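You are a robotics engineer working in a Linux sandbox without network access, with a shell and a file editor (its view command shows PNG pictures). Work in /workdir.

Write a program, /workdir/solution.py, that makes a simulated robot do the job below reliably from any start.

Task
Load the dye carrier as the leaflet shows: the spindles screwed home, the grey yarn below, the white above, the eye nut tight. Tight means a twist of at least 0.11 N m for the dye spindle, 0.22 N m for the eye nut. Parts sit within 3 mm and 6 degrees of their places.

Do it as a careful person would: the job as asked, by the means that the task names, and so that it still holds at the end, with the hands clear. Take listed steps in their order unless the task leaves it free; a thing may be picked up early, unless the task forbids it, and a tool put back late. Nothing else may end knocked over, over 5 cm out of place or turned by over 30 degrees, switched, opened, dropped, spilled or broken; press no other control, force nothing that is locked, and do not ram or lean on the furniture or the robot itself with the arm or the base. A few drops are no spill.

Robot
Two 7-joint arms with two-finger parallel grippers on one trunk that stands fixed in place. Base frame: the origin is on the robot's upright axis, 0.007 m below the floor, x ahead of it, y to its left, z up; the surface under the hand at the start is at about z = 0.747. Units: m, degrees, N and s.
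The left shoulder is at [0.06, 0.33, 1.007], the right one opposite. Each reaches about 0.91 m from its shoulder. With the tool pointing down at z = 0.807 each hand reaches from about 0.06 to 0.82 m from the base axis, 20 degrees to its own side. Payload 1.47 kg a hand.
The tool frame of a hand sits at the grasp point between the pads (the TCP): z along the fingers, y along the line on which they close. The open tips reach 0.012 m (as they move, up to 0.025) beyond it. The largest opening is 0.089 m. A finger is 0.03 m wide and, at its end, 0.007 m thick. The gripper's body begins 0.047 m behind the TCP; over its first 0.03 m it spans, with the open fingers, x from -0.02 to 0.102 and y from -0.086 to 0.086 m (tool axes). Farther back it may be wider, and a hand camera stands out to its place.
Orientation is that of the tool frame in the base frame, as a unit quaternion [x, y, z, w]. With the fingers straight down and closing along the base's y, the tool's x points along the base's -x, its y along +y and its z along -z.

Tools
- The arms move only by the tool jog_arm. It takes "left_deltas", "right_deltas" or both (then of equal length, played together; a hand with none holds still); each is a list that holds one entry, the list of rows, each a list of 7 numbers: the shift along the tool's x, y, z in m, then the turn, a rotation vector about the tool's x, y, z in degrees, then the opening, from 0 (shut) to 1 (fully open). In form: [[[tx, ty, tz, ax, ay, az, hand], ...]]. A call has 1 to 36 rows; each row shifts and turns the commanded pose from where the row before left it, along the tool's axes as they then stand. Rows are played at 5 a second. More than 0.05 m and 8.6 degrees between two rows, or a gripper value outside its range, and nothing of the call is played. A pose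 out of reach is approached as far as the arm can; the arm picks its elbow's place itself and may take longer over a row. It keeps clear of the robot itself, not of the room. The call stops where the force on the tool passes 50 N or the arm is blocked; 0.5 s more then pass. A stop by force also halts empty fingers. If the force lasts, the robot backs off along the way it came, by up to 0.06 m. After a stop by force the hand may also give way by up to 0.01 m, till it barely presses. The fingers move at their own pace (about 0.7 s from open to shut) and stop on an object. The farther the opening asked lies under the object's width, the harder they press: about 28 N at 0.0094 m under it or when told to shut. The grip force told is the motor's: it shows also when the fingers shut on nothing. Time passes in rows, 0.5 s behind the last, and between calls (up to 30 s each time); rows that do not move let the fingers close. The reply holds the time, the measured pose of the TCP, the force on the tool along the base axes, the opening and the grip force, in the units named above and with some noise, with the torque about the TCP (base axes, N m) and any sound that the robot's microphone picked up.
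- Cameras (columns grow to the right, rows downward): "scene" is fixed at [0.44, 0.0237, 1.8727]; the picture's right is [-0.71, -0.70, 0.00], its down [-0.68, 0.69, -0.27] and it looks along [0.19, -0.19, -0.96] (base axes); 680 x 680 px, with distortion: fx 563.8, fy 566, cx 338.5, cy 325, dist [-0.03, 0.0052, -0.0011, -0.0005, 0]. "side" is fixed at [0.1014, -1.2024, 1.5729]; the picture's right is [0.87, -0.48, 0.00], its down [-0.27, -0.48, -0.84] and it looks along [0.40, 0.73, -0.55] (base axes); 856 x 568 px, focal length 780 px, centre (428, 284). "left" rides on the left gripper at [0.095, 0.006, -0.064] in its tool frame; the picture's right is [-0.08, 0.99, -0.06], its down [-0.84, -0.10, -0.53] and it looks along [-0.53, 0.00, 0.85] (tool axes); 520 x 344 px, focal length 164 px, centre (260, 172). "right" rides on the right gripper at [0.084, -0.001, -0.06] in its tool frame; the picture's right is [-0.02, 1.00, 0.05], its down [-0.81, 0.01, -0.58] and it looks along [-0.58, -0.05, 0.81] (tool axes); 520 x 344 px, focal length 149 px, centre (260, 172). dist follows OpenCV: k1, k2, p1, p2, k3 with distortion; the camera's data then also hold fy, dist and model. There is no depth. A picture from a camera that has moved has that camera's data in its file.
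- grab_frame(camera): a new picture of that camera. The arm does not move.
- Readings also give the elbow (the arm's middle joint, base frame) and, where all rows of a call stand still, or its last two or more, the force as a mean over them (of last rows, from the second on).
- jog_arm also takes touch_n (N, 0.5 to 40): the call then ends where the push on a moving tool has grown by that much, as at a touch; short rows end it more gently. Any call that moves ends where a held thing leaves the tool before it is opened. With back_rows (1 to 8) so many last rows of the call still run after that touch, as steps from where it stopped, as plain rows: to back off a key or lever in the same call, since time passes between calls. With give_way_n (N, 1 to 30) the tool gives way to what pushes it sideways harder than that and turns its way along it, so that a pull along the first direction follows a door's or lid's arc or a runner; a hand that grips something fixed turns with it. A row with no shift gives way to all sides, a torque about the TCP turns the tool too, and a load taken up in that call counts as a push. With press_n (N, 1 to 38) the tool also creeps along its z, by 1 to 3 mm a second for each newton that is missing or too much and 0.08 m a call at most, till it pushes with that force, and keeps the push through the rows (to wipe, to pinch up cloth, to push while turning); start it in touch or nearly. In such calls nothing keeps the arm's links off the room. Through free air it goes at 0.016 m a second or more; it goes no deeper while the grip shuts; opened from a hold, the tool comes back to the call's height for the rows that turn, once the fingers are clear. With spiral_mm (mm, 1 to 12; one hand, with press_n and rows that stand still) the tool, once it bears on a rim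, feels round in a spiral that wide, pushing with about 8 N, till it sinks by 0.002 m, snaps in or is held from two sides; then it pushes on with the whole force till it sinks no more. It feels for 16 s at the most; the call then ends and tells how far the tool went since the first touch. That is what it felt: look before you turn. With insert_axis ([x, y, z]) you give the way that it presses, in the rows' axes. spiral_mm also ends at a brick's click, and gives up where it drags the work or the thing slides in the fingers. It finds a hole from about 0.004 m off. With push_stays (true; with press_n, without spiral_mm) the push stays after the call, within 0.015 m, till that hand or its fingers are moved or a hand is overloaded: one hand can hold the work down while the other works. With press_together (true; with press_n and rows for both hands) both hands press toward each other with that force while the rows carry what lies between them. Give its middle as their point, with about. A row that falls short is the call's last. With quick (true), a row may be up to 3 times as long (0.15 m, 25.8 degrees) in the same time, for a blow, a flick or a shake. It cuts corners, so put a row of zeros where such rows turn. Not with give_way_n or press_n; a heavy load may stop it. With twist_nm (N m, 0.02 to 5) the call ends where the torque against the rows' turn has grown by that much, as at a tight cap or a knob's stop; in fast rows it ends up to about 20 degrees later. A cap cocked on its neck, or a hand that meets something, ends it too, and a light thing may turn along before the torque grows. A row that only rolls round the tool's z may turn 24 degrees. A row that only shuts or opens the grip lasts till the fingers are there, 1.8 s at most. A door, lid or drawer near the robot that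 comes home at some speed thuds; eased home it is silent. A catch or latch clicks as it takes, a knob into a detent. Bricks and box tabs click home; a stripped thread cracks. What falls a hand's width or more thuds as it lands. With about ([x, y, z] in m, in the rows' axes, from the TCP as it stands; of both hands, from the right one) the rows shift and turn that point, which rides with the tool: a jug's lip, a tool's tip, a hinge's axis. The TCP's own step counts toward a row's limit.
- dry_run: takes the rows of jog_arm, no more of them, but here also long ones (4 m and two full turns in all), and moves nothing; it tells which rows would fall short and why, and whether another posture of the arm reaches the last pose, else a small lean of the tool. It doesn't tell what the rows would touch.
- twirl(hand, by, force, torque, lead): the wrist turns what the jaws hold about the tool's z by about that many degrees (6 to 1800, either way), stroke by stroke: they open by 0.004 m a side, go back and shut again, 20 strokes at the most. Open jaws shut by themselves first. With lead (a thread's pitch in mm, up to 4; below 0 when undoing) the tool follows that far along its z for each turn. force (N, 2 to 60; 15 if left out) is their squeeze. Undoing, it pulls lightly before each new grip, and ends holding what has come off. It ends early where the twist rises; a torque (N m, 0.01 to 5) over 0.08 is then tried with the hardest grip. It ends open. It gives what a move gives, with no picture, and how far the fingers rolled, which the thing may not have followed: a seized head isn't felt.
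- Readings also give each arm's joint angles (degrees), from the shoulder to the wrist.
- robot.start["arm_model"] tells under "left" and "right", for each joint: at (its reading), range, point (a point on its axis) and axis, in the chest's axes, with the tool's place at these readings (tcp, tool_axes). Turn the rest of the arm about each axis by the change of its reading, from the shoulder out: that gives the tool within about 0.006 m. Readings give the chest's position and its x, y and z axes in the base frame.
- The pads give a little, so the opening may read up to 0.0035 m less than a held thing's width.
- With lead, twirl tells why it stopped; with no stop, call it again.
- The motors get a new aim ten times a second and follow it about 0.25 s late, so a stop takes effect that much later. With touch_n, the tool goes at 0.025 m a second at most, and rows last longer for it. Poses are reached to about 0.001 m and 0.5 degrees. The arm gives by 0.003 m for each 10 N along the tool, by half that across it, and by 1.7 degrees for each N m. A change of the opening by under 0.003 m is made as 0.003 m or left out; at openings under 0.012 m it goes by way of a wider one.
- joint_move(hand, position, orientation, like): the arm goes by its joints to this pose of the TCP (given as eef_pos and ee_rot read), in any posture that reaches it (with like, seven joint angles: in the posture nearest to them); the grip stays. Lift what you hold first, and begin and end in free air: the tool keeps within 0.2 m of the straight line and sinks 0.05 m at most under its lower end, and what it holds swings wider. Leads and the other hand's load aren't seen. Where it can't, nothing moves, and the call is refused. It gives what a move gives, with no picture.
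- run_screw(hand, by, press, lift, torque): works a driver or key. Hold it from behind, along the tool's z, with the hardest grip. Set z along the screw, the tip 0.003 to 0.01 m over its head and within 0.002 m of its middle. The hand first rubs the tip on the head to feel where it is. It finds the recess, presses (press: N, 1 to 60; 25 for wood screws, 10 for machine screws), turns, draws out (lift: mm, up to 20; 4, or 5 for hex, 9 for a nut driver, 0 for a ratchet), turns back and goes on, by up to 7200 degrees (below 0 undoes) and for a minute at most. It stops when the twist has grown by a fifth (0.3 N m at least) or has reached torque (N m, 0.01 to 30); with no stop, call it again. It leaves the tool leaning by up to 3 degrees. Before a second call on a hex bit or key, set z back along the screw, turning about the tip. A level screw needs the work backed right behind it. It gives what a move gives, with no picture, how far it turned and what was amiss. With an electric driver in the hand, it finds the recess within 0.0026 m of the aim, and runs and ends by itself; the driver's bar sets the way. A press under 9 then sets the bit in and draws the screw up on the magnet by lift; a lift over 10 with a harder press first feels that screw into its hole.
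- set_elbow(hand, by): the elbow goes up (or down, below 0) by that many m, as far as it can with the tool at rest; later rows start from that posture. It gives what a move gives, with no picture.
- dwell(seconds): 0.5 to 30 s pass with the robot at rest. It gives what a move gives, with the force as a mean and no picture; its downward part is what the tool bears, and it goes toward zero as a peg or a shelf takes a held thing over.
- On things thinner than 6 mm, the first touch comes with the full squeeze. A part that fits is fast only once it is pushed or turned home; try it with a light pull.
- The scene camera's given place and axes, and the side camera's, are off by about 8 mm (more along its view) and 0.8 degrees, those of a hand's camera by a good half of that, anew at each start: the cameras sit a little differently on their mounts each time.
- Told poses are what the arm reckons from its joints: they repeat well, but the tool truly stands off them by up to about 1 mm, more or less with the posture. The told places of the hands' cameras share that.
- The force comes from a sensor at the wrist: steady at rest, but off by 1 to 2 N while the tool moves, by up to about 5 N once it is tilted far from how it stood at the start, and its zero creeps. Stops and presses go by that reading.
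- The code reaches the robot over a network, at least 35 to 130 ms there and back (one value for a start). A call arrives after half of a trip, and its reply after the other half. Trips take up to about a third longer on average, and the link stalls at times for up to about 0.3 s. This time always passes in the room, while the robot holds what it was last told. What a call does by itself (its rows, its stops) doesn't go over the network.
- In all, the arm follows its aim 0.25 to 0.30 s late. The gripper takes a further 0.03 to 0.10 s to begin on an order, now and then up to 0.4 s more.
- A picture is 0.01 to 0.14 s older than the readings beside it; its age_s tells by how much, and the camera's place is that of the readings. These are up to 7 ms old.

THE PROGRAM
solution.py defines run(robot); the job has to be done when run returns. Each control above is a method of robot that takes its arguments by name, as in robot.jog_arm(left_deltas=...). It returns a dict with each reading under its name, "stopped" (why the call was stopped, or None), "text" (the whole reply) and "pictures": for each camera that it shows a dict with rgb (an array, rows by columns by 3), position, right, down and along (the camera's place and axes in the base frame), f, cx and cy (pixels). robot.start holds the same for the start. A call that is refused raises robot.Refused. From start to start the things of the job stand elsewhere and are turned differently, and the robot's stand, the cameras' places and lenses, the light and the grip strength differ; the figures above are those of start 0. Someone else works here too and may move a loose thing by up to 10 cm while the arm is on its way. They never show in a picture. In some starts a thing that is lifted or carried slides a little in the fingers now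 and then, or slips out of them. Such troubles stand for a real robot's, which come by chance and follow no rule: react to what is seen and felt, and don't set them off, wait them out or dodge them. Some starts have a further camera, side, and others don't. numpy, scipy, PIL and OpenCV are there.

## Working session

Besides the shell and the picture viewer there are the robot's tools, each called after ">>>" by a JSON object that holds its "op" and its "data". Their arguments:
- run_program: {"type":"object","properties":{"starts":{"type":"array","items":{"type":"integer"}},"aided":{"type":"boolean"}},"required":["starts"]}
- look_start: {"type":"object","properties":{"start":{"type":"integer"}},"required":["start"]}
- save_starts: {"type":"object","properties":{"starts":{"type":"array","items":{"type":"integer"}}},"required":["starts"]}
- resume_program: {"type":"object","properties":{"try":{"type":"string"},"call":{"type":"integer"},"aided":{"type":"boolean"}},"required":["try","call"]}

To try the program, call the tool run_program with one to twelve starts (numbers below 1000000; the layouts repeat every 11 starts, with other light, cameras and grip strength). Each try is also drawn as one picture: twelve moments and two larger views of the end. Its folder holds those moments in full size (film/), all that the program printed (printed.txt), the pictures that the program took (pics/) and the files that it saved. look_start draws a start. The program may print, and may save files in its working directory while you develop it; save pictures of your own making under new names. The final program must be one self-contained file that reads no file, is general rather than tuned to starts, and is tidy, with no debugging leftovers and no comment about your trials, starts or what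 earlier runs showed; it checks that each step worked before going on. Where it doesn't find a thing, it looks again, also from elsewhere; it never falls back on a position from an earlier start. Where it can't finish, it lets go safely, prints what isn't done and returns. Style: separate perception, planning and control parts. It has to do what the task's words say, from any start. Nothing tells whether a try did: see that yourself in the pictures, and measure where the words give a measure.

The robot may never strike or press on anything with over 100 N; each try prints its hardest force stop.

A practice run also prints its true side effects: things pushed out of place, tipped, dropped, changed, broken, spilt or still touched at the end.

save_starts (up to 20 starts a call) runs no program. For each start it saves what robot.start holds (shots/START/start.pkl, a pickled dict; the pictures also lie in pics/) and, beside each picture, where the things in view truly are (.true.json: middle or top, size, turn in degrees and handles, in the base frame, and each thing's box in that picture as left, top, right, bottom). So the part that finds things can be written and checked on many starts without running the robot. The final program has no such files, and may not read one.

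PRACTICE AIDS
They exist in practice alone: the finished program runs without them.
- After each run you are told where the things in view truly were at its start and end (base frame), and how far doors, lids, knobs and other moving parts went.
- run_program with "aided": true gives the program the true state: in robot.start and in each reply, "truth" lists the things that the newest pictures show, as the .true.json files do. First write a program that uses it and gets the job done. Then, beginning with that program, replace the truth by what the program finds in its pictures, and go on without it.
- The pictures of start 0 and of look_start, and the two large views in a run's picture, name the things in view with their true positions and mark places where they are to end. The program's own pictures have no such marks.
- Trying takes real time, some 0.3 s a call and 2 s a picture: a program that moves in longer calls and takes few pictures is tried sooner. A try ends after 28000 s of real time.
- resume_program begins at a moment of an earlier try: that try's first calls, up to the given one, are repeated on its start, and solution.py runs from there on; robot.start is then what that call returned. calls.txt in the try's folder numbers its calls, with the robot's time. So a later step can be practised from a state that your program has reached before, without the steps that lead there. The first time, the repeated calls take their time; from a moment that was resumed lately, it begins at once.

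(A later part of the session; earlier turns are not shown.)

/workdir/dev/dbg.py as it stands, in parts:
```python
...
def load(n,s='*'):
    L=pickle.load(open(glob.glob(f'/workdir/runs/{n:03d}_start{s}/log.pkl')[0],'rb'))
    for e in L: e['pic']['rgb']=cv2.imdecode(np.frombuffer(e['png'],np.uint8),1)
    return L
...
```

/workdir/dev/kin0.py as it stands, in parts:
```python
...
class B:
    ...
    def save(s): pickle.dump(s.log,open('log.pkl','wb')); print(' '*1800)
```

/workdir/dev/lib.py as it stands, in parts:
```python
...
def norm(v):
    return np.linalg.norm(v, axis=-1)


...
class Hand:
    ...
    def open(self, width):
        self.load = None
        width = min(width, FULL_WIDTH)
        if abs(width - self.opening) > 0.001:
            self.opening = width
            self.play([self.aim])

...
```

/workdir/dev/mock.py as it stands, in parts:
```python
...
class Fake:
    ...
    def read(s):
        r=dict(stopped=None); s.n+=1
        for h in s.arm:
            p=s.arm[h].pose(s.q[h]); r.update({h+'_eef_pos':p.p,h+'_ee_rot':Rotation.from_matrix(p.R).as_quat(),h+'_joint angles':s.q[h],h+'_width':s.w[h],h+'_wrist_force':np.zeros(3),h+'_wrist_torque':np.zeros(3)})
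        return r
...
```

>>> {"op": "run_program", "data": {"starts": [220000,220001,220002,220003,220004,220005,220006,220007,220008,220009,220010,220011], "aided": false}}

```text
start 220000: the program ran to its end; ended at 1491 s after 870 calls; force stops 0; side effects: none; picture: runs/050_start220000/film.png
truly, at the start (base frame, m): carrier base middle [0.716, -0.155, 0.836], turned 36.0 degrees; grey trial package middle [0.55, 0.154, 0.77], turned 141.0 degrees; white trial package middle [0.756, -0.358, 0.77], turned 83.0 degrees; package spacer middle [0.635, -0.406, 0.751], turned 79.0 degrees; sealing cone middle [0.476, -0.366, 0.753], turned -107.0 degrees; grey trial package middle [0.473, 0.287, 0.77], turned 71.0 degrees; white trial package middle [0.563, -0.471, 0.77], turned -132.0 degrees; package spacer middle [0.554, 0.27, 0.751], turned -117.0 degrees; sealing cone middle [0.842, 0.182, 0.753], turned 169.0 degrees; grey trial package middle [0.717, 0.186, 0.77], turned 60.0 degrees; white trial package middle [0.638, -0.574, 0.77], turned 92.0 degrees; package spacer middle [0.505, -0.211, 0.751], turned -65.0 degrees; sealing cone middle [0.867, -0.515, 0.753], turned -155.0 degrees; star plate middle [0.77, -0.483, 0.763], turned -75.0 degrees; thick washer middle [0.633, 0.3, 0.751], turned 169.0 degrees; dye spindle middle [0.814, 0.245, 0.759], turned 74.0 degrees
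truly, at the end (base frame, m): carrier base middle [0.484, -0.069, 0.836], turned 43.0 degrees; grey trial package middle [0.442, -0.023, 0.807], turned 145.0 degrees; white trial package middle [0.466, -0.128, 0.862], turned 175.0 degrees; package spacer middle [0.442, -0.024, 0.834], turned -167.0 degrees; sealing cone middle [0.544, -0.055, 0.891], turned -114.0 degrees; grey trial package middle [0.545, -0.055, 0.807], turned 96.0 degrees; white trial package middle [0.543, -0.055, 0.862], turned -128.0 degrees; package spacer middle [0.544, -0.054, 0.835], turned -119.0 degrees; sealing cone middle [0.465, -0.128, 0.891], turned 107.0 degrees; grey trial package middle [0.467, -0.128, 0.807], turned -7.0 degrees; white trial package middle [0.443, -0.024, 0.862], turned 95.0 degrees; package spacer middle [0.466, -0.127, 0.834], turned -114.0 degrees; sealing cone middle [0.443, -0.024, 0.891], turned -151.0 degrees; star plate middle [0.499, -0.065, 0.901], turned -77.0 degrees; thick washer middle [0.483, -0.068, 0.907], turned 159.0 degrees; dye spindle middle [0.442, -0.024, 0.837], turned 97.0 degrees
Trouble: the eye nut slipped out of the left hand.
The carrier is loaded.

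start 220001: the program ran to its end; ended at 1655 s after 909 calls; force stops 0; side effects: none; picture: runs/050_start220001/film.png
truly, at the start (base frame, m): carrier base middle [0.679, 0.078, 0.832], turned -87.0 degrees; grey trial package middle [0.857, 0.155, 0.769], turned 122.0 degrees; white trial package middle [0.606, -0.154, 0.769], turned 158.0 degrees; package spacer middle [0.762, -0.087, 0.751], turned 91.0 degrees; sealing cone middle [0.564, -0.109, 0.753], turned 33.0 degrees; grey trial package middle [0.469, -0.014, 0.769], turned 55.0 degrees; white trial package middle [0.542, 0.464, 0.769], turned 20.0 degrees; package spacer middle [0.667, 0.449, 0.751], turned -115.0 degrees; sealing cone middle [0.507, 0.249, 0.753], turned -17.0 degrees; grey trial package middle [0.859, 0.005, 0.769], turned 30.0 degrees; white trial package middle [0.758, 0.445, 0.769], turned 83.0 degrees; package spacer middle [0.745, -0.369, 0.751], turned 69.0 degrees; sealing cone middle [0.608, -0.296, 0.753], turned 32.0 degrees; star plate middle [0.746, -0.315, 0.764], turned -111.0 degrees; thick washer middle [0.685, 0.563, 0.751], turned 177.0 degrees; dye spindle middle [0.636, 0.446, 0.763], turned 127.0 degrees
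truly, at the end (base frame, m): carrier base middle [0.444, 0.124, 0.832], turned -94.0 degrees; grey trial package middle [0.418, 0.177, 0.805], turned 61.0 degrees; white trial package middle [0.502, 0.12, 0.857], turned 152.0 degrees; package spacer middle [0.411, 0.076, 0.831], turned 9.0 degrees; sealing cone middle [0.418, 0.177, 0.884], turned 91.0 degrees; grey trial package middle [0.503, 0.12, 0.805], turned 31.0 degrees; white trial package middle [0.419, 0.177, 0.857], turned -54.0 degrees; package spacer middle [0.502, 0.121, 0.831], turned -117.0 degrees; sealing cone middle [0.502, 0.12, 0.884], turned -22.0 degrees; grey trial package middle [0.411, 0.076, 0.805], turned -48.0 degrees; white trial package middle [0.411, 0.076, 0.857], turned -40.0 degrees; package spacer middle [0.418, 0.177, 0.831], turned 65.0 degrees; sealing cone middle [0.411, 0.076, 0.884], turned 48.0 degrees; star plate middle [0.459, 0.124, 0.894], turned -94.0 degrees; thick washer middle [0.444, 0.125, 0.9], turned 82.0 degrees; dye spindle middle [0.411, 0.076, 0.833], turned -83.0 degrees
Trouble: the dye spindle slipped out of the left hand.
Trouble: the package spacer slipped out of the right hand.
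Trouble: the right hand shut to 32 mm, not on 45 mm.
The carrier is loaded.

start 220002: the program ran to its end; ended at 1505 s after 847 calls; force stops 0; side effects: none; picture: runs/050_start220002/film.png
truly, at the start (base frame, m): carrier base middle [0.668, -0.059, 0.829], turned 40.0 degrees; grey trial package middle [0.475, -0.112, 0.763], turned 152.0 degrees; white trial package middle [0.582, -0.36, 0.763], turned -121.0 degrees; package spacer middle [0.488, 0.248, 0.745], turned -176.0 degrees; sealing cone middle [0.7, -0.324, 0.747], turned 82.0 degrees; grey trial package middle [0.593, 0.431, 0.763], turned -102.0 degrees; white trial package middle [0.732, 0.309, 0.763], turned -5.0 degrees; package spacer middle [0.801, 0.171, 0.745], turned -179.0 degrees; sealing cone middle [0.477, -0.212, 0.747], turned -94.0 degrees; grey trial package middle [0.813, 0.384, 0.763], turned -158.0 degrees; white trial package middle [0.662, -0.236, 0.763], turned -19.0 degrees; package spacer middle [0.59, 0.256, 0.745], turned -55.0 degrees; sealing cone middle [0.698, -0.387, 0.747], turned -116.0 degrees; star plate middle [0.812, -0.4, 0.757], turned -92.0 degrees; thick washer middle [0.565, -0.194, 0.745], turned 108.0 degrees; dye spindle middle [0.846, -0.055, 0.753], turned -8.0 degrees
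truly, at the end (base frame, m): carrier base middle [0.549, -0.007, 0.829], turned 41.0 degrees; grey trial package middle [0.609, 0.005, 0.801], turned 91.0 degrees; white trial package middle [0.509, 0.038, 0.854], turned -29.0 degrees; package spacer middle [0.608, 0.005, 0.828], turned 178.0 degrees; sealing cone middle [0.53, -0.064, 0.883], turned 113.0 degrees; grey trial package middle [0.508, 0.039, 0.801], turned -8.0 degrees; white trial package middle [0.608, 0.005, 0.854], turned -14.0 degrees; package spacer middle [0.529, -0.065, 0.828], turned 110.0 degrees; sealing cone middle [0.609, 0.005, 0.883], turned -83.0 degrees; grey trial package middle [0.529, -0.064, 0.801], turned 115.0 degrees; white trial package middle [0.53, -0.064, 0.854], turned 2.0 degrees; package spacer middle [0.51, 0.039, 0.828], turned 58.0 degrees; sealing cone middle [0.51, 0.039, 0.883], turned -105.0 degrees; star plate middle [0.564, -0.004, 0.893], turned -79.0 degrees; thick washer middle [0.549, -0.007, 0.9], turned 99.0 degrees; dye spindle middle [0.53, -0.065, 0.83], turned 114.0 degrees
The carrier is loaded.

start 220003: the program ran to its end; ended at 1536 s after 853 calls; force stops 0; side effects: none; picture: runs/050_start220003/film.png
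truly, at the start (base frame, m): carrier base middle [0.65, 0.069, 0.822], turned -84.0 degrees; grey trial package middle [0.796, 0.371, 0.757], turned 17.0 degrees; white trial package middle [0.67, -0.073, 0.757], turned -1.0 degrees; package spacer middle [0.541, 0.46, 0.74], turned -104.0 degrees; sealing cone middle [0.532, -0.136, 0.742], turned -12.0 degrees; grey trial package middle [0.742, -0.112, 0.757], turned 103.0 degrees; white trial package middle [0.782, 0.072, 0.757], turned -146.0 degrees; package spacer middle [0.546, -0.054, 0.74], turned -77.0 degrees; sealing cone middle [0.615, -0.341, 0.742], turned -57.0 degrees; grey trial package middle [0.427, 0.221, 0.757], turned 167.0 degrees; white trial package middle [0.503, 0.277, 0.757], turned 145.0 degrees; package spacer middle [0.779, 0.161, 0.74], turned -62.0 degrees; sealing cone middle [0.642, -0.453, 0.742], turned -26.0 degrees; star plate middle [0.753, -0.323, 0.752], turned -83.0 degrees; thick washer middle [0.596, 0.325, 0.739], turned 109.0 degrees; dye spindle middle [0.584, 0.464, 0.747], turned -166.0 degrees
truly, at the end (base frame, m): carrier base middle [0.487, 0.074, 0.822], turned -80.0 degrees; grey trial package middle [0.448, 0.12, 0.794], turned 116.0 degrees; white trial package middle [0.449, 0.119, 0.846], turned 72.0 degrees; package spacer middle [0.45, 0.119, 0.82], turned -24.0 degrees; sealing cone middle [0.546, 0.084, 0.875], turned -41.0 degrees; grey trial package middle [0.467, 0.018, 0.794], turned 9.0 degrees; white trial package middle [0.468, 0.019, 0.846], turned 158.0 degrees; package spacer middle [0.546, 0.085, 0.82], turned -95.0 degrees; sealing cone middle [0.449, 0.119, 0.875], turned 34.0 degrees; grey trial package middle [0.545, 0.085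, 0.794], turned 170.0 degrees; white trial package middle [0.545, 0.085, 0.846], turned 152.0 degrees; package spacer middle [0.468, 0.018, 0.82], turned -116.0 degrees; sealing cone middle [0.468, 0.019, 0.875], turned 15.0 degrees; star plate middle [0.502, 0.076, 0.884], turned -80.0 degrees; thick washer middle [0.488, 0.074, 0.89], turned 109.0 degrees; dye spindle middle [0.449, 0.119, 0.823], turned -142.0 degrees
Trouble: the white package slipped out of the left hand.
The carrier is loaded.

start 220004: the program ran to its end; ended at 1678 s after 902 calls; force stops 0; side effects: none; picture: runs/050_start220004/film.png
truly, at the start (base frame, m): carrier base middle [0.511, -0.063, 0.834], turned -97.0 degrees; grey trial package middle [0.724, 0.553, 0.77], turned -179.0 degrees; white trial package middle [0.35, -0.134, 0.77], turned -162.0 degrees; package spacer middle [0.521, -0.245, 0.753], turned 72.0 degrees; sealing cone middle [0.736, 0.429, 0.755], turned 51.0 degrees; grey trial package middle [0.356, -0.335, 0.77], turned 34.0 degrees; white trial package middle [0.556, 0.352, 0.77], turned -71.0 degrees; package spacer middle [0.542, 0.517, 0.753], turned 59.0 degrees; sealing cone middle [0.608, -0.218, 0.755], turned 108.0 degrees; grey trial package middle [0.728, 0.309, 0.77], turned 70.0 degrees; white trial package middle [0.723, -0.042, 0.77], turned 58.0 degrees; package spacer middle [0.721, -0.182, 0.753], turned -165.0 degrees; sealing cone middle [0.817, 0.068, 0.755], turned 18.0 degrees; star plate middle [0.714, -0.341, 0.765], turned -91.0 degrees; thick washer middle [0.886, 0.245, 0.752], turned 103.0 degrees; dye spindle middle [0.565, 0.118, 0.76], turned -77.0 degrees
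truly, at the end (base frame, m): carrier base middle [0.508, -0.062, 0.834], turned -97.0 degrees; grey trial package middle [0.566, -0.069, 0.807], turned 127.0 degrees; white trial package middle [0.485, -0.009, 0.859], turned -105.0 degrees; package spacer middle [0.473, -0.109, 0.833], turned -35.0 degrees; sealing cone middle [0.473, -0.109, 0.887], turned -45.0 degrees; grey trial package middle [0.486, -0.008, 0.807], turned 126.0 degrees; white trial package middle [0.473, -0.109, 0.859], turned -160.0 degrees; package spacer middle [0.486, -0.009, 0.833], turned 126.0 degrees; sealing cone middle [0.486, -0.009, 0.887], turned 171.0 degrees; grey trial package middle [0.472, -0.108, 0.807], turned -23.0 degrees; white trial package middle [0.566, -0.07, 0.859], turned 23.0 degrees; package spacer middle [0.566, -0.069, 0.833], turned -152.0 degrees; sealing cone middle [0.567, -0.069, 0.887], turned -8.0 degrees; star plate middle [0.523, -0.064, 0.896], turned -98.0 degrees; thick washer middle [0.508, -0.063, 0.902], turned 97.0 degrees; dye spindle middle [0.473, -0.109, 0.835], turned -152.0 degrees
Trouble: the dye spindle slipped out of the right hand.
Trouble: the dye spindle didn't meet its thread.
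Trouble: the right hand fell short of its aim.
Trouble: the left fingers came down on something.
The carrier is loaded.

start 220005: the program ran to its end; ended at 1451 s after 848 calls; force stops 0; side effects: none; picture: runs/050_start220005/film.png
truly, at the start (base frame, m): carrier base middle [0.643, 0.049, 0.831], turned -97.0 degrees; grey trial package middle [0.702, -0.172, 0.762], turned 40.0 degrees; white trial package middle [0.482, 0.293, 0.762], turned 132.0 degrees; package spacer middle [0.788, 0.098, 0.743], turned -161.0 degrees; sealing cone middle [0.822, -0.207, 0.745], turned 24.0 degrees; grey trial package middle [0.465, -0.051, 0.762], turned 122.0 degrees; white trial package middle [0.479, 0.157, 0.762], turned -78.0 degrees; package spacer middle [0.561, 0.303, 0.743], turned 68.0 degrees; sealing cone middle [0.526, -0.282, 0.745], turned -100.0 degrees; grey trial package middle [0.612, 0.367, 0.762], turned 158.0 degrees; white trial package middle [0.808, 0.218, 0.762], turned 121.0 degrees; package spacer middle [0.905, 0.336, 0.743], turned 123.0 degrees; sealing cone middle [0.734, 0.388, 0.745], turned 83.0 degrees; star plate middle [0.782, -0.352, 0.755], turned -94.0 degrees; thick washer middle [0.707, -0.258, 0.743], turned 158.0 degrees; dye spindle middle [0.69, 0.461, 0.751], turned -15.0 degrees
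truly, at the end (base frame, m): carrier base middle [0.548, -0.008, 0.831], turned -101.0 degrees; grey trial package middle [0.506, -0.057, 0.801], turned -72.0 degrees; white trial package middle [0.528, 0.051, 0.857], turned 112.0 degrees; package spacer middle [0.507, -0.056, 0.829], turned 122.0 degrees; sealing cone middle [0.61, -0.02, 0.888], turned 42.0 degrees; grey trial package middle [0.528, 0.052, 0.801], turned -174.0 degrees; white trial package middle [0.507, -0.056, 0.857], turned -49.0 degrees; package spacer middle [0.527, 0.051, 0.829], turned 91.0 degrees; sealing cone middle [0.507, -0.056, 0.888], turned -100.0 degrees; grey trial package middle [0.61, -0.02, 0.801], turned 167.0 degrees; white trial package middle [0.61, -0.02, 0.857], turned 91.0 degrees; package spacer middle [0.611, -0.02, 0.829], turned 84.0 degrees; sealing cone middle [0.528, 0.051, 0.887], turned 52.0 degrees; star plate middle [0.565, -0.011, 0.898], turned -101.0 degrees; thick washer middle [0.549, -0.008, 0.905], turned 167.0 degrees; dye spindle middle [0.611, -0.021, 0.832], turned 114.0 degrees
Trouble: the left hand shut to 36 mm, not on 49 mm.
The carrier is loaded.

start 220006: the program ran to its end; ended at 1528 s after 819 calls; force stops 0; side effects: none; picture: runs/050_start220006/film.png
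truly, at the start (base frame, m): carrier base middle [0.698, 0.161, 0.833], turned -173.0 degrees; grey trial package middle [0.734, -0.012, 0.764], turned 27.0 degrees; white trial package middle [0.535, 0.368, 0.764], turned -171.0 degrees; package spacer middle [0.495, 0.549, 0.745], turned 158.0 degrees; sealing cone middle [0.757, 0.471, 0.747], turned -71.0 degrees; grey trial package middle [0.594, -0.133, 0.764], turned 139.0 degrees; white trial package middle [0.452, -0.003, 0.764], turned 62.0 degrees; package spacer middle [0.824, 0.556, 0.745], turned -26.0 degrees; sealing cone middle [0.468, -0.289, 0.747], turned 135.0 degrees; grey trial package middle [0.305, 0.434, 0.764], turned -99.0 degrees; white trial package middle [0.416, 0.407, 0.764], turned 16.0 degrees; package spacer middle [0.606, -0.027, 0.745], turned 110.0 degrees; sealing cone middle [0.532, -0.11, 0.747], turned -105.0 degrees; star plate middle [0.738, -0.296, 0.757], turned -76.0 degrees; thick washer middle [0.67, -0.233, 0.745], turned 161.0 degrees; dye spindle middle [0.496, 0.171, 0.753], turned -168.0 degrees
truly, at the end (base frame, m): carrier base middle [0.484, 0.089, 0.833], turned -171.0 degrees; grey trial package middle [0.495, 0.027, 0.803], turned -44.0 degrees; white trial package middle [0.426, 0.112, 0.859], turned 139.0 degrees; package spacer middle [0.426, 0.112, 0.831], turned -32.0 degrees; sealing cone middle [0.495, 0.026, 0.889], turned -172.0 degrees; grey trial package middle [0.533, 0.13, 0.803], turned 131.0 degrees; white trial package middle [0.495, 0.026, 0.859], turned 83.0 degrees; package spacer middle [0.494, 0.027, 0.831], turned -118.0 degrees; sealing cone middle [0.534, 0.128, 0.889], turned 175.0 degrees; grey trial package middle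 [0.426, 0.112, 0.803], turned 82.0 degrees; white trial package middle [0.533, 0.129, 0.859], turned 26.0 degrees; package spacer middle [0.534, 0.129, 0.831], turned 125.0 degrees; sealing cone middle [0.426, 0.111, 0.889], turned -105.0 degrees; star plate middle [0.497, 0.099, 0.9], turned -51.0 degrees; thick washer middle [0.485, 0.089, 0.906], turned -129.0 degrees; dye spindle middle [0.534, 0.129, 0.834], turned 0.0 degrees
Trouble: the left fingers came down on something.
Trouble: the dye spindle slipped out of the left hand.
The carrier is loaded.

start 220007: the program ran to its end; ended at 1539 s after 890 calls; force stops 0; side effects: none; picture: runs/050_start220007/film.png
truly, at the start (base frame, m): carrier base middle [0.688, -0.105, 0.833], turned 65.0 degrees; grey trial package middle [0.799, -0.258, 0.769], turned 128.0 degrees; white trial package middle [0.471, 0.011, 0.769], turned -33.0 degrees; package spacer middle [0.704, -0.393, 0.751], turned 26.0 degrees; sealing cone middle [0.623, 0.273, 0.753], turned 116.0 degrees; grey trial package middle [0.786, 0.058, 0.769], turned -165.0 degrees; white trial package middle [0.574, -0.291, 0.769], turned 179.0 degrees; package spacer middle [0.44, -0.212, 0.751], turned 175.0 degrees; sealing cone middle [0.687, -0.54, 0.753], turned 141.0 degrees; grey trial package middle [0.586, -0.504, 0.769], turned 81.0 degrees; white trial package middle [0.514, 0.137, 0.769], turned -128.0 degrees; package spacer middle [0.757, 0.203, 0.751], turned -105.0 degrees; sealing cone middle [0.486, 0.321, 0.753], turned 146.0 degrees; star plate middle [0.763, -0.46, 0.763], turned -88.0 degrees; thick washer middle [0.542, -0.431, 0.75], turned 110.0 degrees; dye spindle middle [0.541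, -0.122, 0.759], turned 162.0 degrees
truly, at the end (base frame, m): carrier base middle [0.484, -0.091, 0.833], turned 74.0 degrees; grey trial package middle [0.427, -0.074, 0.806], turned -58.0 degrees; white trial package middle [0.427, -0.074, 0.858], turned -35.0 degrees; package spacer middle [0.499, -0.149, 0.832], turned -6.0 degrees; sealing cone middle [0.427, -0.075, 0.887], turned 110.0 degrees; grey trial package middle [0.498, -0.149, 0.806], turned 127.0 degrees; white trial package middle [0.526, -0.05, 0.858], turned -175.0 degrees; package spacer middle [0.427, -0.074, 0.832], turned 98.0 degrees; sealing cone middle [0.498, -0.149, 0.887], turned -135.0 degrees; grey trial package middle [0.527, -0.051, 0.806], turned 174.0 degrees; white trial package middle [0.497, -0.149, 0.858], turned -155.0 degrees; package spacer middle [0.527, -0.05, 0.832], turned -78.0 degrees; sealing cone middle [0.527, -0.05, 0.887], turned 86.0 degrees; star plate middle [0.495, -0.081, 0.897], turned -46.0 degrees; thick washer middle [0.484, -0.091, 0.903], turned -176.0 degrees; dye spindle middle [0.527, -0.05, 0.835], turned 83.0 degrees
Trouble: the left hand shut to 29 mm, not on 42 mm.
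The carrier is loaded.

start 220008: the program ran to its end; ended at 1592 s after 887 calls; force stops 0; side effects: none; picture: runs/050_start220008/film.png
truly, at the start (base frame, m): carrier base middle [0.746, -0.149, 0.829], turned 71.0 degrees; grey trial package middle [0.72, 0.11, 0.758], turned 21.0 degrees; white trial package middle [0.505, 0.253, 0.758], turned -178.0 degrees; package spacer middle [0.622, -0.542, 0.739], turned -11.0 degrees; sealing cone middle [0.715, -0.313, 0.741], turned 105.0 degrees; grey trial package middle [0.52, -0.118, 0.758], turned -110.0 degrees; white trial package middle [0.448, -0.066, 0.758], turned -58.0 degrees; package spacer middle [0.722, 0.202, 0.739], turned 25.0 degrees; sealing cone middle [0.47, 0.148, 0.741], turned -61.0 degrees; grey trial package middle [0.566, -0.468, 0.758], turned 67.0 degrees; white trial package middle [0.622, -0.363, 0.758], turned 77.0 degrees; package spacer middle [0.557, -0.217, 0.739], turned -118.0 degrees; sealing cone middle [0.602, 0.089, 0.741], turned 86.0 degrees; star plate middle [0.803, -0.557, 0.751], turned -87.0 degrees; thick washer middle [0.714, -0.393, 0.738], turned -141.0 degrees; dye spindle middle [0.83, 0.171, 0.747], turned 177.0 degrees
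truly, at the end (base frame, m): carrier base middle [0.444, -0.128, 0.829], turned 72.0 degrees; grey trial package middle [0.458, -0.191, 0.798], turned -44.0 degrees; white trial package middle [0.382, -0.108, 0.856], turned 145.0 degrees; package spacer middle [0.382, -0.109, 0.827], turned 144.0 degrees; sealing cone middle [0.492, -0.083, 0.887], turned 138.0 degrees; grey trial package middle [0.492, -0.083, 0.798], turned -121.0 degrees; white trial package middle [0.491, -0.084, 0.856], turned 15.0 degrees; package spacer middle [0.458, -0.191, 0.827], turned -13.0 degrees; sealing cone middle [0.382, -0.108, 0.887], turned -90.0 degrees; grey trial package middle [0.382, -0.108, 0.798], turned -141.0 degrees; white trial package middle [0.458, -0.191, 0.856], turned 139.0 degrees; package spacer middle [0.492, -0.084, 0.827], turned -76.0 degrees; sealing cone middle [0.458, -0.191, 0.887], turned 28.0 degrees; star plate middle [0.456, -0.116, 0.898], turned -48.0 degrees; thick washer middle [0.444, -0.127, 0.905], turned -60.0 degrees; dye spindle middle [0.382, -0.108, 0.83], turned 161.0 degrees
Trouble: the left hand shut to 37 mm, not on 51 mm.
The carrier is loaded.

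start 220009: the program ran to its end; ended at 1648 s after 916 calls; force stops 0; side effects: none; picture: runs/050_start220009/film.png
truly, at the start (base frame, m): carrier base middle [0.637, -0.085, 0.816], turned -75.0 degrees; grey trial package middle [0.805, 0.264, 0.752], turned -21.0 degrees; white trial package middle [0.697, -0.234, 0.752], turned -94.0 degrees; package spacer middle [0.447, 0.105, 0.735], turned -43.0 degrees; sealing cone middle [0.892, -0.373, 0.737], turned 112.0 degrees; grey trial package middle [0.465, -0.095, 0.752], turned -25.0 degrees; white trial package middle [0.526, -0.484, 0.752], turned -120.0 degrees; package spacer middle [0.779, -0.35, 0.735], turned 153.0 degrees; sealing cone middle [0.719, 0.172, 0.737], turned 49.0 degrees; grey trial package middle [0.398, 0.013, 0.752], turned -35.0 degrees; white trial package middle [0.493, -0.019, 0.752], turned 35.0 degrees; package spacer middle [0.595, -0.296, 0.735], turned 173.0 degrees; sealing cone middle [0.626, 0.366, 0.737], turned 84.0 degrees; star plate middle [0.739, -0.51, 0.747], turned -99.0 degrees; thick washer middle [0.8, -0.266, 0.734], turned 62.0 degrees; dye spindle middle [0.501, 0.386, 0.742], turned -176.0 degrees
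truly, at the end (base frame, m): carrier base middle [0.485, -0.09, 0.816], turned -73.0 degrees; grey trial package middle [0.472, -0.147, 0.788], turned -137.0 degrees; white trial package middle [0.472, -0.147, 0.84], turned -67.0 degrees; package spacer middle [0.541, -0.073, 0.814], turned -32.0 degrees; sealing cone middle [0.472, -0.147, 0.868], turned 159.0 degrees; grey trial package middle [0.542, -0.072, 0.788], turned -50.0 degrees; white trial package middle [0.443, -0.05, 0.84], turned -103.0 degrees; package spacer middle [0.472, -0.147, 0.814], turned 82.0 degrees; sealing cone middle [0.443, -0.05, 0.868], turned -13.0 degrees; grey trial package middle [0.441, -0.05, 0.788], turned 153.0 degrees; white trial package middle [0.541, -0.073, 0.84], turned 26.0 degrees; package spacer middle [0.442, -0.05, 0.814], turned -80.0 degrees; sealing cone middle [0.541, -0.072, 0.868], turned 62.0 degrees; star plate middle [0.499, -0.085, 0.878], turned -73.0 degrees; thick washer middle [0.486, -0.09, 0.884], turned 118.0 degrees; dye spindle middle [0.541, -0.073, 0.817], turned -97.0 degrees
Trouble: the grey package slipped out of the right hand.
Trouble: the left hand shut to 37 mm, not on 51 mm.
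Trouble: the star plate slipped out of the right hand.
Trouble: the eye nut slipped out of the right hand.
The carrier is loaded.

start 220010: the program ran to its end; ended at 1771 s after 924 calls; force stops 0; side effects: none; picture: runs/050_start220010/film.png
truly, at the start (base frame, m): carrier base middle [0.741, -0.17, 0.828], turned -84.0 degrees; grey trial package middle [0.503, -0.425, 0.765], turned -167.0 degrees; white trial package middle [0.704, -0.305, 0.765], turned -124.0 degrees; package spacer middle [0.508, 0.172, 0.748], turned -96.0 degrees; sealing cone middle [0.403, -0.499, 0.75], turned 23.0 degrees; grey trial package middle [0.627, 0.176, 0.765], turned -79.0 degrees; white trial package middle [0.414, -0.134, 0.765], turned -19.0 degrees; package spacer middle [0.908, -0.343, 0.748], turned -101.0 degrees; sealing cone middle [0.51, -0.211, 0.75], turned -39.0 degrees; grey trial package middle [0.789, 0.035, 0.765], turned -81.0 degrees; white trial package middle [0.475, 0.075, 0.765], turned -103.0 degrees; package spacer middle [0.754, 0.168, 0.748], turned -21.0 degrees; sealing cone middle [0.395, 0.227, 0.75], turned -83.0 degrees; star plate middle [0.789, -0.441, 0.76], turned -91.0 degrees; thick washer middle [0.566, -0.074, 0.747], turned 36.0 degrees; dye spindle middle [0.868, 0.316, 0.755], turned -123.0 degrees
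truly, at the end (base frame, m): carrier base middle [0.5, -0.057, 0.828], turned -77.0 degrees; grey trial package middle [0.556, -0.044, 0.801], turned -115.0 degrees; white trial package middle [0.556, -0.043, 0.853], turned -120.0 degrees; package spacer middle [0.556, -0.043, 0.827], turned -71.0 degrees; sealing cone middle [0.46, -0.015, 0.881], turned 101.0 degrees; grey trial package middle [0.46, -0.015, 0.801], turned 45.0 degrees; white trial package middle [0.483, -0.113, 0.853], turned 39.0 degrees; package spacer middle [0.483, -0.112, 0.827], turned 180.0 degrees; sealing cone middle [0.483, -0.112, 0.881], turned -55.0 degrees; grey trial package middle [0.483, -0.112, 0.801], turned -136.0 degrees; white trial package middle [0.46, -0.014, 0.853], turned -149.0 degrees; package spacer middle [0.46, -0.015, 0.827], turned -138.0 degrees; sealing cone middle [0.556, -0.043, 0.881], turned -30.0 degrees; star plate middle [0.515, -0.053, 0.89], turned -77.0 degrees; thick washer middle [0.5, -0.056, 0.896], turned 86.0 degrees; dye spindle middle [0.483, -0.113, 0.83], turned 65.0 degrees
Trouble: the thick washer slipped out of the right hand.
Trouble: the right hand shut to 28 mm, not on 41 mm.
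Trouble: the star plate slipped out of the right hand.
The carrier is loaded.

start 220011: the program ran to its end; ended at 1511 s after 883 calls; force stops 0; side effects: none; picture: runs/050_start220011/film.png
truly, at the start (base frame, m): carrier base middle [0.716, -0.155, 0.836], turned 36.0 degrees; grey trial package middle [0.55, 0.154, 0.77], turned 141.0 degrees; white trial package middle [0.756, -0.358, 0.77], turned 83.0 degrees; package spacer middle [0.635, -0.406, 0.751], turned 79.0 degrees; sealing cone middle [0.476, -0.366, 0.753], turned -107.0 degrees; grey trial package middle [0.473, 0.287, 0.77], turned 71.0 degrees; white trial package middle [0.563, -0.471, 0.77], turned -132.0 degrees; package spacer middle [0.554, 0.27, 0.751], turned -117.0 degrees; sealing cone middle [0.842, 0.182, 0.753], turned 169.0 degrees; grey trial package middle [0.717, 0.186, 0.77], turned 60.0 degrees; white trial package middle [0.638, -0.574, 0.77], turned 92.0 degrees; package spacer middle [0.505, -0.211, 0.751], turned -65.0 degrees; sealing cone middle [0.867, -0.515, 0.753], turned -155.0 degrees; star plate middle [0.77, -0.483, 0.763], turned -75.0 degrees; thick washer middle [0.633, 0.3, 0.751], turned 169.0 degrees; dye spindle middle [0.814, 0.245, 0.759], turned 74.0 degrees
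truly, at the end (base frame, m): carrier base middle [0.482, -0.091, 0.836], turned 45.0 degrees; grey trial package middle [0.438, -0.049, 0.807], turned 128.0 degrees; white trial package middle [0.466, -0.15, 0.862], turned 118.0 degrees; package spacer middle [0.466, -0.15, 0.834], turned 13.0 degrees; sealing cone middle [0.541, -0.075, 0.891], turned -72.0 degrees; grey trial package middle [0.54, -0.075, 0.807], turned 108.0 degrees; white trial package middle [0.54, -0.075, 0.862], turned -126.0 degrees; package spacer middle [0.541, -0.075, 0.835], turned -119.0 degrees; sealing cone middle [0.438, -0.049, 0.891], turned 104.0 degrees; grey trial package middle [0.466, -0.151, 0.807], turned -12.0 degrees; white trial package middle [0.438, -0.049, 0.862], turned -152.0 degrees; package spacer middle [0.438, -0.048, 0.834], turned 21.0 degrees; sealing cone middle [0.467, -0.151, 0.891], turned -108.0 degrees; star plate middle [0.497, -0.087, 0.901], turned -75.0 degrees; thick washer middle [0.482, -0.092, 0.907], turned 164.0 degrees; dye spindle middle [0.466, -0.151, 0.837], turned -68.0 degrees
The carrier is loaded.
```

View /workdir/runs/050_start220004/film.png

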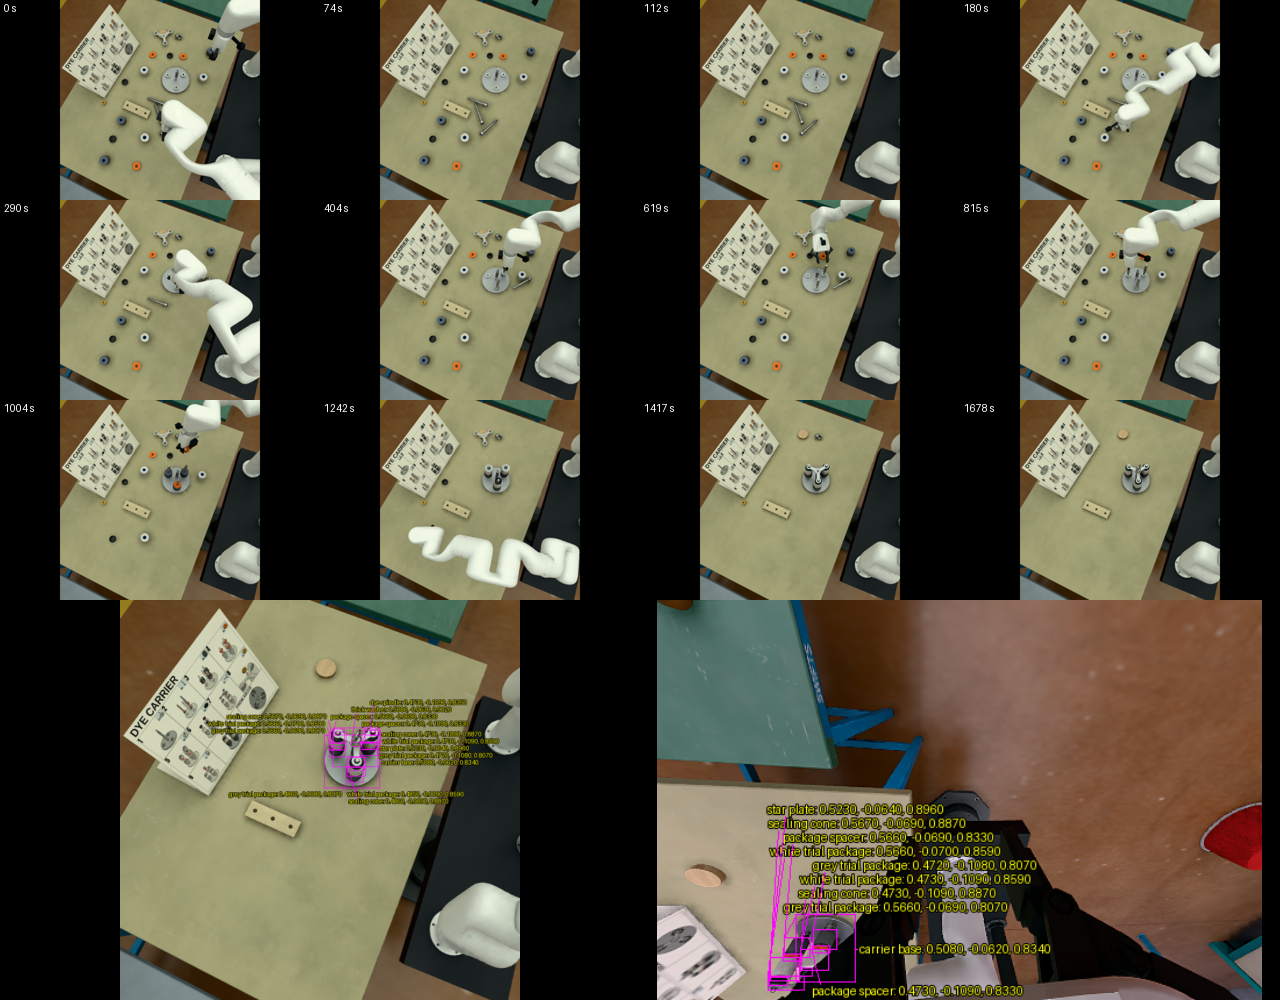

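```bash
cd /workdir && ls runs/050_start220004 runs/050_start220004/film && tail -5 runs/050_start220004/calls.txt && cat dev/twists.py
```

```text
runs/050_start220004:
calls.txt
film
film.png
pics
printed.txt
solution.py

runs/050_start220004/film:
00_0s.png
01_74s.png
02_112s.png
03_180s.png
04_290s.png
05_404s.png
06_619s.png
07_815s.png
08_1004s.png
09_1242s.png
10_1417s.png
11_1678s.png
896 1669.3 s jog_arm
897 1670.3 s jog_arm
898 1673.8 s jog_arm
899 1675.8 s joint_move
900 1677.8 s joint_move
import glob,re,sys,numpy as np
fin=[]
for f in sorted(glob.glob(f'/workdir/runs/{sys.argv[1]}_*/trace.txt')):
    out=[]; cur=None; prev=None; axis=None; q=None; last=[]
    for l in open(f):
        m=re.match(r'\s+TOUCH (\[.*\]) rise (\S+)',l)
        if m: axis=np.array(eval(m[1]))
        if l.startswith('CHECKPOINT') and 'step' in l:
            if cur: out.append(' '.join(cur[:1]+cur[1:][-6:]))
            if last: fin.append(last[-2:]); last=[]
            cur=None; step=l
        w=l.split()
        if len(w)<18 or w[7]!='F': continue
        p,F,T=(np.array(w[a:a+3],float) for a in(4,8,12))
        if w[3].endswith('run_spindle_down/roll') and float(w[16])<.02: last.append(round(abs(float(w[18])-q)))
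        q=float(w[18])
        tw=(T+np.cross(p-axis,F))[2] if axis is not None and 'spindle' in step else T[2]
        if 'wrench/grip' in w[3]: cur=[f'i{prev*100:.0f}']
        elif 'wrench' in w[3] and cur: cur.append(('' if 'turn' in w[3] else 'd')+f'{tw*100:.0f}')
        prev=tw
    print(f.split('/')[-2][9:],' | '.join(out))
print(fin)
```

```bash
cd /workdir && ls runs/050_start220004/pics | tail -12 && python - <<'E'
import glob,json,numpy as np
from PIL import Image
print(Image.open(sorted(glob.glob('runs/050_start220004/film/*'))[-1]).size)
f=sorted(glob.glob('runs/050_start220004/pics/*.json'))
print(len(f), open(f[-1]).read() if f else '')
E
```

```text
844_left.json
844_left.png
852_left.json
852_left.png
858_right.json
858_right.png
865_right.json
865_right.png
878_left.json
878_left.png
880_left.json
880_left.png
(640, 400)
107 {"position": [0.4597, 0.0119, 1.0617], "right": [0.8277, 0.5563, 0.0736], "down": [0.4646, -0.7529, 0.4663], "along": [0.3149, -0.3518, -0.8815], "f": 145.6, "cx": 260.0, "cy": 172.0, "age_s": 0.066}
```

```bash
cd /workdir && python - <<'E'
import glob,json,numpy as np
from PIL import Image, ImageDraw
ends={220000:[0.484,-0.069,.907],220001:[0.444,0.124,.9],220002:[0.549,-0.007,.9],220003:[0.487,0.074,.89],220004:[0.508,-0.062,.902],220005:[0.548,-0.008,.905],220006:[0.484,0.089,.906],220007:[0.484,-0.091,.903],220008:[0.444,-0.128,.905],220009:[0.485,-0.09,.884],220010:[0.5,-0.057,.896],220011:[0.482,-0.091,.907]}
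W=Image.new('RGB',(4*330,3*330))
for k,(s,p) in enumerate(ends.items()):
    d=f'runs/050_start{s}'
    c=json.load(open(sorted(glob.glob(d+'/pics/*scene.json'))[0]))
    sz=Image.open(sorted(glob.glob(d+'/pics/*scene.png'))[0]).size
    im=Image.open(sorted(glob.glob(d+'/film/*'))[-1]).convert('RGB')
    v=np.array(p)-c['position']; z=v@c['along']
    u=c['cx']+c['f']*(v@c['right'])/z; w=c['cy']+c['f']*(v@c['down'])/z
    sc=min(640/sz[0],400/sz[1]); u=u*sc+(640-sz[0]*sc)/2; w=w*sc+(400-sz[1]*sc)/2
    t=im.crop((int(u-40),int(w-36),int(u+40),int(w+44))).resize((330,330),Image.LANCZOS)
    ImageDraw.Draw(t).text((4,4),str(s),fill=(255,0,0))
    W.paste(t,(k%4*330,k//4*330))
W.save('/tmp/ends050.png')
E
```

```text
(no output)
```

View /tmp/ends050.png

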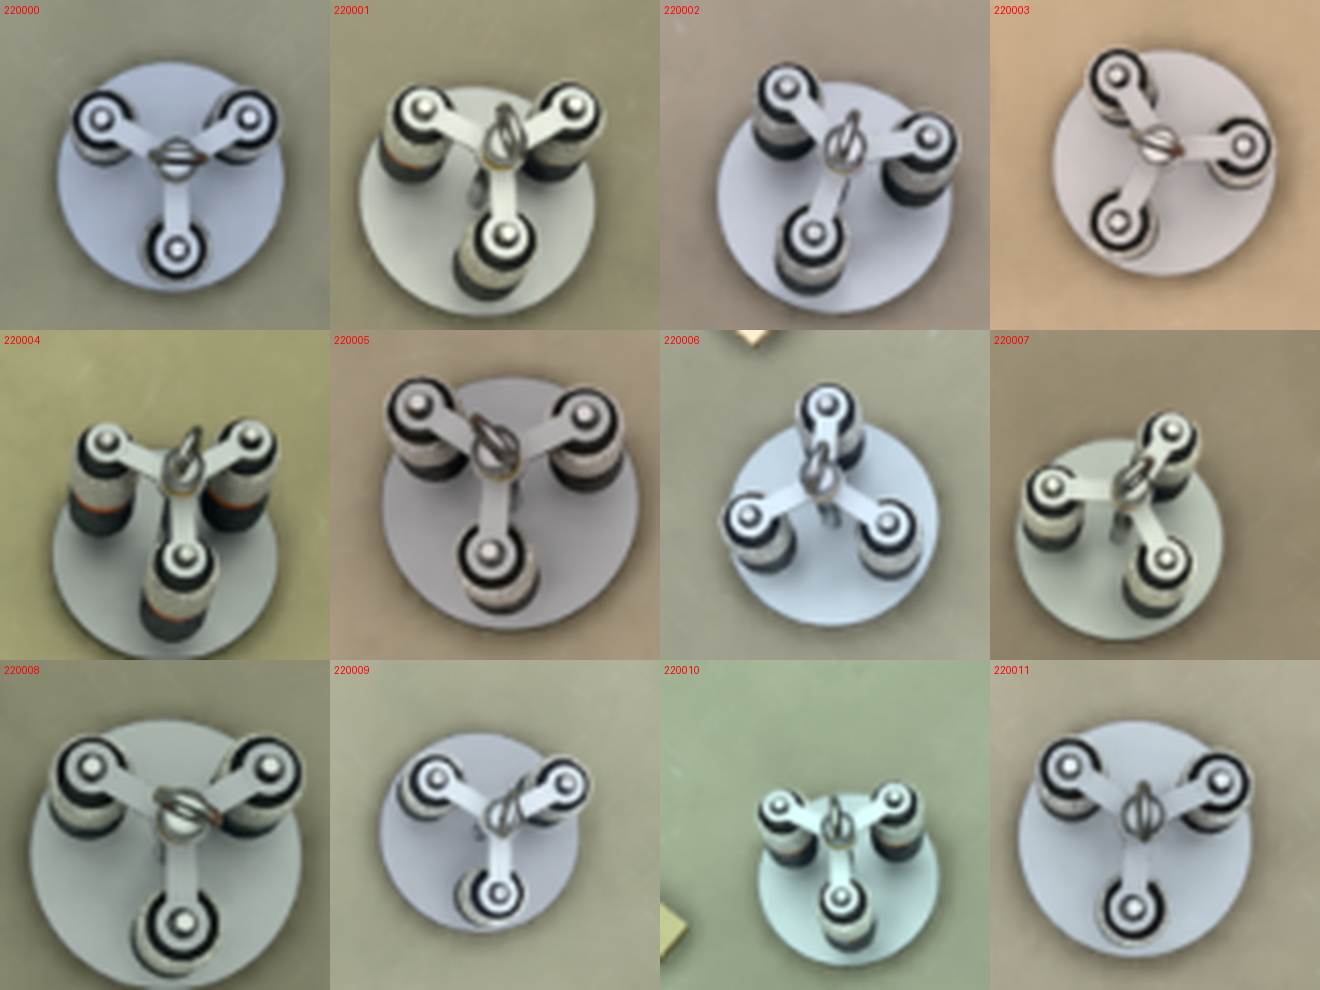

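```bash
cd /workdir && cat runs/050_start220009/printed.txt | cut -c1-200; for d in runs/050_*; do cmp -s $d/solution.py solution.py || echo DIFF $d; done; grep -n "TWIST\|def wrench\|is loaded" solution.py; sed -n "$(grep -n 'def wrench' solution.py | cut -d: -f1),+48p" solution.py; tail -60 solution.py
```

```text
Trouble: the grey package slipped out of the right hand.
Trouble: the left hand shut to 37 mm, not on 51 mm.
Trouble: the star plate slipped out of the right hand.
Trouble: the eye nut slipped out of the right hand.
The carrier is loaded.
1979:    def wrench(self, axis, width, torque, arc, step):
2413:SPINDLE_TWIST, NUT_TWIST = 0.2, 0.34
2580:            tight = hand.wrench(spindle.pose.p, grasp.width, SPINDLE_TWIST, arc, 2)
2610:            tight = stopped and hand.wrench(nut.pose.p, width, NUT_TWIST, arc, 1)
2736:        print("Not done: " + ", ".join(step[0] for step in steps) + "." if steps else "The carrier is loaded.")
    def wrench(self, axis, width, torque, arc, step):
        """Grips, and turns step by step till the twist, read at rest, is this torque; tells whether it came to that."""
        idle = self.twist(axis, 1.0)
        self.grip(width)
        for _ in range(int(arc / step)):
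            self.turn(step, axis)
            if self.twist(axis) - idle > torque and self.twist(axis, 1.0) - idle > torque:
                return True
        return False

    def joint_move(self, posture):
        """Goes to a posture in one leg; tells whether the robot agreed to."""
        pose = self.arm.pose(posture)
        try:
            reply = self.link.call("joint_move", hand=self.side, position=pose.p.tolist(), like=posture.tolist(),
                                   orientation=Rotation.from_matrix(pose.R).as_quat().tolist())
        except Refusal:
            return False
        self.aim = pose
        self.check_load()
        self.check_arrival(reply["stopped"], 0.008)
        return True

    def swing(self, posture, splits=4):
        """Goes to a posture by the joints, in legs short enough for the robot to accept."""
        first = self.posture
        if np.abs(posture - first).max() < 0.3 or self.arm.keeps_near_line(first, posture) and self.joint_move(posture):
            return
        if splits:
            self.swing((first + posture) / 2, splits - 1)
            self.swing(posture, splits - 1)
        elif self.feel(self.arm.pose(posture), 8):
            raise Mishap(f"the {self.side} hand met something on its way")

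    def open(self, width):
        self.load = None
        width = min(width, FULL_WIDTH)
        if abs(width - self.opening) > 0.001:
            self.opening = width
            self.play([self.aim])

    def shuts_on(self, width):
        """Shuts the fingers hard; tells whether there is something of this width between them."""
        self.opening = width - 0.014 if width > 0.027 else 0.0
        self.play([self.aim])
        self.load_width = self.width
        return abs(self.width + 0.001 - width) < 0.005

    def grip(self, width):
    def press_down(self, kind, place):
        """Levels a part that hangs cocked on its peg: the finger tips come down on it at both sides of the peg."""
        top = self.peg_top(kind, place)
        opening = 2 * (ROD_RADIUS if kind in STACK else STUD_RADIUS) + 0.007
        hand = self.reach_top(top + kind.shape.height * Z, top[2] + kind.shape.height + 0.015, opening, opening)
        above = hand.aim.p[2]
        down = max(top[2] - 0.028, self.scene.base.point(place + kind.shape.height * Z)[2]) + finger_tip(opening)
        for _ in range(4):
            hand.feel(hand.aim.at_height(down - 0.004), 8, 2 * CREEP)
            reached = hand.pose.p[2]
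            hand.move(hand.aim.at_height(above))
            if reached < down + 0.004:
                return
            hand.face_anew()
        raise Mishap(f"the {kind.name} stays stuck on its peg")

    def inspect(self, part):
        """How far above its place a part sits, as seen from the side, or None if it isn't there."""
        base = self.scene.base
        middle = base.pose.apply(part.middle)
        workers = sorted(map(self.hand_of, self.planner.workers), key=self.is_parked)
        for turn, hand in product((0, 40, -40, 80, -80, 130, -130, 180), workers):
            yaw = bearing(middle - base.middle) + turn
            posture = self.planner.viewing(hand.arm, middle + 0.1 * heading(yaw), 0, yaw, 0.12)
            if posture is not None:
                view = self.look_from(hand, posture)
                self.check_base(view)
                return self.scene.height_on_peg(view, part)
        raise Mishap(f"there is no view of the place of the {part.kind.name}")

    # The whole

    def persist(self, method, *arguments):
        """Does a step, with a fresh look at everything after each mishap; tells whether it was done."""
        self.planner.setbacks.clear()
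        for attempt in range(ATTEMPTS):
            try:
                if attempt:
                    self.withdraw()
                if attempt or self.scene.base is None:
                    self.survey()
                if self.scene.base_measured and not self.planner.workers:
                    self.bring_base()
                method(*arguments)
                return True
            except Mishap as mishap:
                print(f"Trouble: {mishap}.")
                self.planner.setbacks.append(self.errand)
        return False

    def run(self):
        steps = self.steps()
        while steps and self.persist(*steps[0][1:]):
            steps.pop(0)
        self.persist(self.withdraw)
        print("Not done: " + ", ".join(step[0] for step in steps) + "." if steps else "The carrier is loaded.")


def run(robot):
    Job(robot).run()
```

```bash
cd /workdir && python - <<'E'
import numpy as np
# true end places (mm) of batch 050: base, greys, spacers, whites, cones, washer
D={
0:([484,-69],[[442,-23,807],[545,-55,807],[467,-128,807]],[[442,-24,834],[544,-54,835],[466,-127,834]],[[466,-128,862],[543,-55,862],[443,-24,862]],[[544,-55,891],[465,-128,891],[443,-24,891]],[483,-68]),
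1:([444,124],[[418,177,805],[503,120,805],[411,76,805]],[[411,76,831],[502,121,831],[418,177,831]],[[502,120,857],[419,177,857],[411,76,857]],[[418,177,884],[502,120,884],[411,76,884]],[444,125]),
2:([549,-7],[[609,5,801],[508,39,801],[529,-64,801]],[[608,5,828],[529,-65,828],[510,39,828]],[[509,38,854],[608,5,854],[530,-64,854]],[[530,-64,883],[609,5,883],[510,39,883]],[549,-7]),
3:([487,74],[[448,120,794],[467,18,794],[545,85,794]],[[450,119,820],[546,85,820],[468,18,820]],[[449,119,846],[468,19,846],[545,85,846]],[[546,84,875],[449,119,875],[468,19,875]],[488,74]),
4:([508,-62],[[566,-69,807],[486,-8,807],[472,-108,807]],[[473,-109,833],[486,-9,833],[566,-69,833]],[[485,-9,859],[473,-109,859],[566,-70,859]],[[473,-109,887],[486,-9,887],[567,-69,887]],[508,-63]),
5:([548,-8],[[506,-57,801],[528,52,801],[610,-20,801]],[[507,-56,829],[527,51,829],[611,-20,829]],[[528,51,857],[507,-56,857],[610,-20,857]],[[610,-20,888],[507,-56,888],[528,51,887]],[549,-8]),
6:([484,89],[[495,27,803],[533,130,803],[426,112,803]],[[426,112,831],[494,27,831],[534,129,831]],[[426,112,859],[495,26,859],[533,129,859]],[[495,26,889],[534,128,889],[426,111,889]],[485,89]),
7:([484,-91],[[427,-74,806],[498,-149,806],[527,-51,806]],[[499,-149,832],[427,-74,832],[527,-50,832]],[[427,-74,858],[526,-50,858],[497,-149,858]],[[427,-75,887],[498,-149,887],[527,-50,887]],[484,-91]),
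8:([444,-128],[[458,-191,798],[492,-83,798],[382,-108,798]],[[382,-109,827],[458,-191,827],[492,-84,827]],[[382,-108,856],[491,-84,856],[458,-191,856]],[[492,-83,887],[382,-108,887],[458,-191,887]],[444,-127]),
9:([485,-90],[[472,-147,788],[542,-72,788],[441,-50,788]],[[541,-73,814],[472,-147,814],[442,-50,814]],[[472,-147,840],[443,-50,840],[541,-73,840]],[[472,-147,868],[443,-50,868],[541,-72,868]],[486,-90]),
10:([500,-57],[[556,-44,801],[460,-15,801],[483,-112,801]],[[556,-43,827],[483,-112,827],[460,-15,827]],[[556,-43,853],[483,-113,853],[460,-14,853]],[[460,-15,881],[483,-112,881],[556,-43,881]],[500,-56]),
11:([482,-91],[[438,-49,807],[540,-75,807],[466,-151,807]],[[466,-150,834],[541,-75,835],[438,-48,834]],[[466,-150,862],[540,-75,862],[438,-49,862]],[[541,-75,891],[438,-49,891],[467,-151,891]],[482,-92])}
for k,(b,*L,w) in D.items():
    P=np.array(L,float); flat=P.reshape(-1,3)
    off=0
    for g in P[0]:
        s=flat[np.linalg.norm(flat[:,:2]-g[:2],axis=1)<20]; assert len(s)==4
        off=max(off,np.linalg.norm(s[:,:2]-s[:,:2].mean(0),axis=1).max())
    print(220000+k,'off stack axis %.1f mm'%off,'height spread %.0f mm'%np.ptp(P[:,:,2],axis=1).max(),'rising order',bool((np.diff(P[:,0,2])>0).all()),'washer off %.1f mm'%np.linalg.norm(np.subtract(b,w)))
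E
```

```text
220000 off stack axis 1.0 mm height spread 1 mm rising order True washer off 1.4 mm
220001 off stack axis 0.8 mm height spread 0 mm rising order True washer off 1.0 mm
220002 off stack axis 1.3 mm height spread 0 mm rising order True washer off 0.0 mm
220003 off stack axis 1.2 mm height spread 0 mm rising order True washer off 1.0 mm
220004 off stack axis 1.1 mm height spread 0 mm rising order True washer off 1.0 mm
220005 off stack axis 1.1 mm height spread 1 mm rising order True washer off 1.0 mm
220006 off stack axis 1.1 mm height spread 0 mm rising order True washer off 1.0 mm
220007 off stack axis 1.0 mm height spread 0 mm rising order True washer off 0.0 mm
220008 off stack axis 0.9 mm height spread 0 mm rising order True washer off 1.0 mm
220009 off stack axis 1.2 mm height spread 0 mm rising order True washer off 1.0 mm
220010 off stack axis 0.8 mm height spread 0 mm rising order True washer off 1.0 mm
220011 off stack axis 0.9 mm height spread 1 mm rising order True washer off 1.0 mm
```

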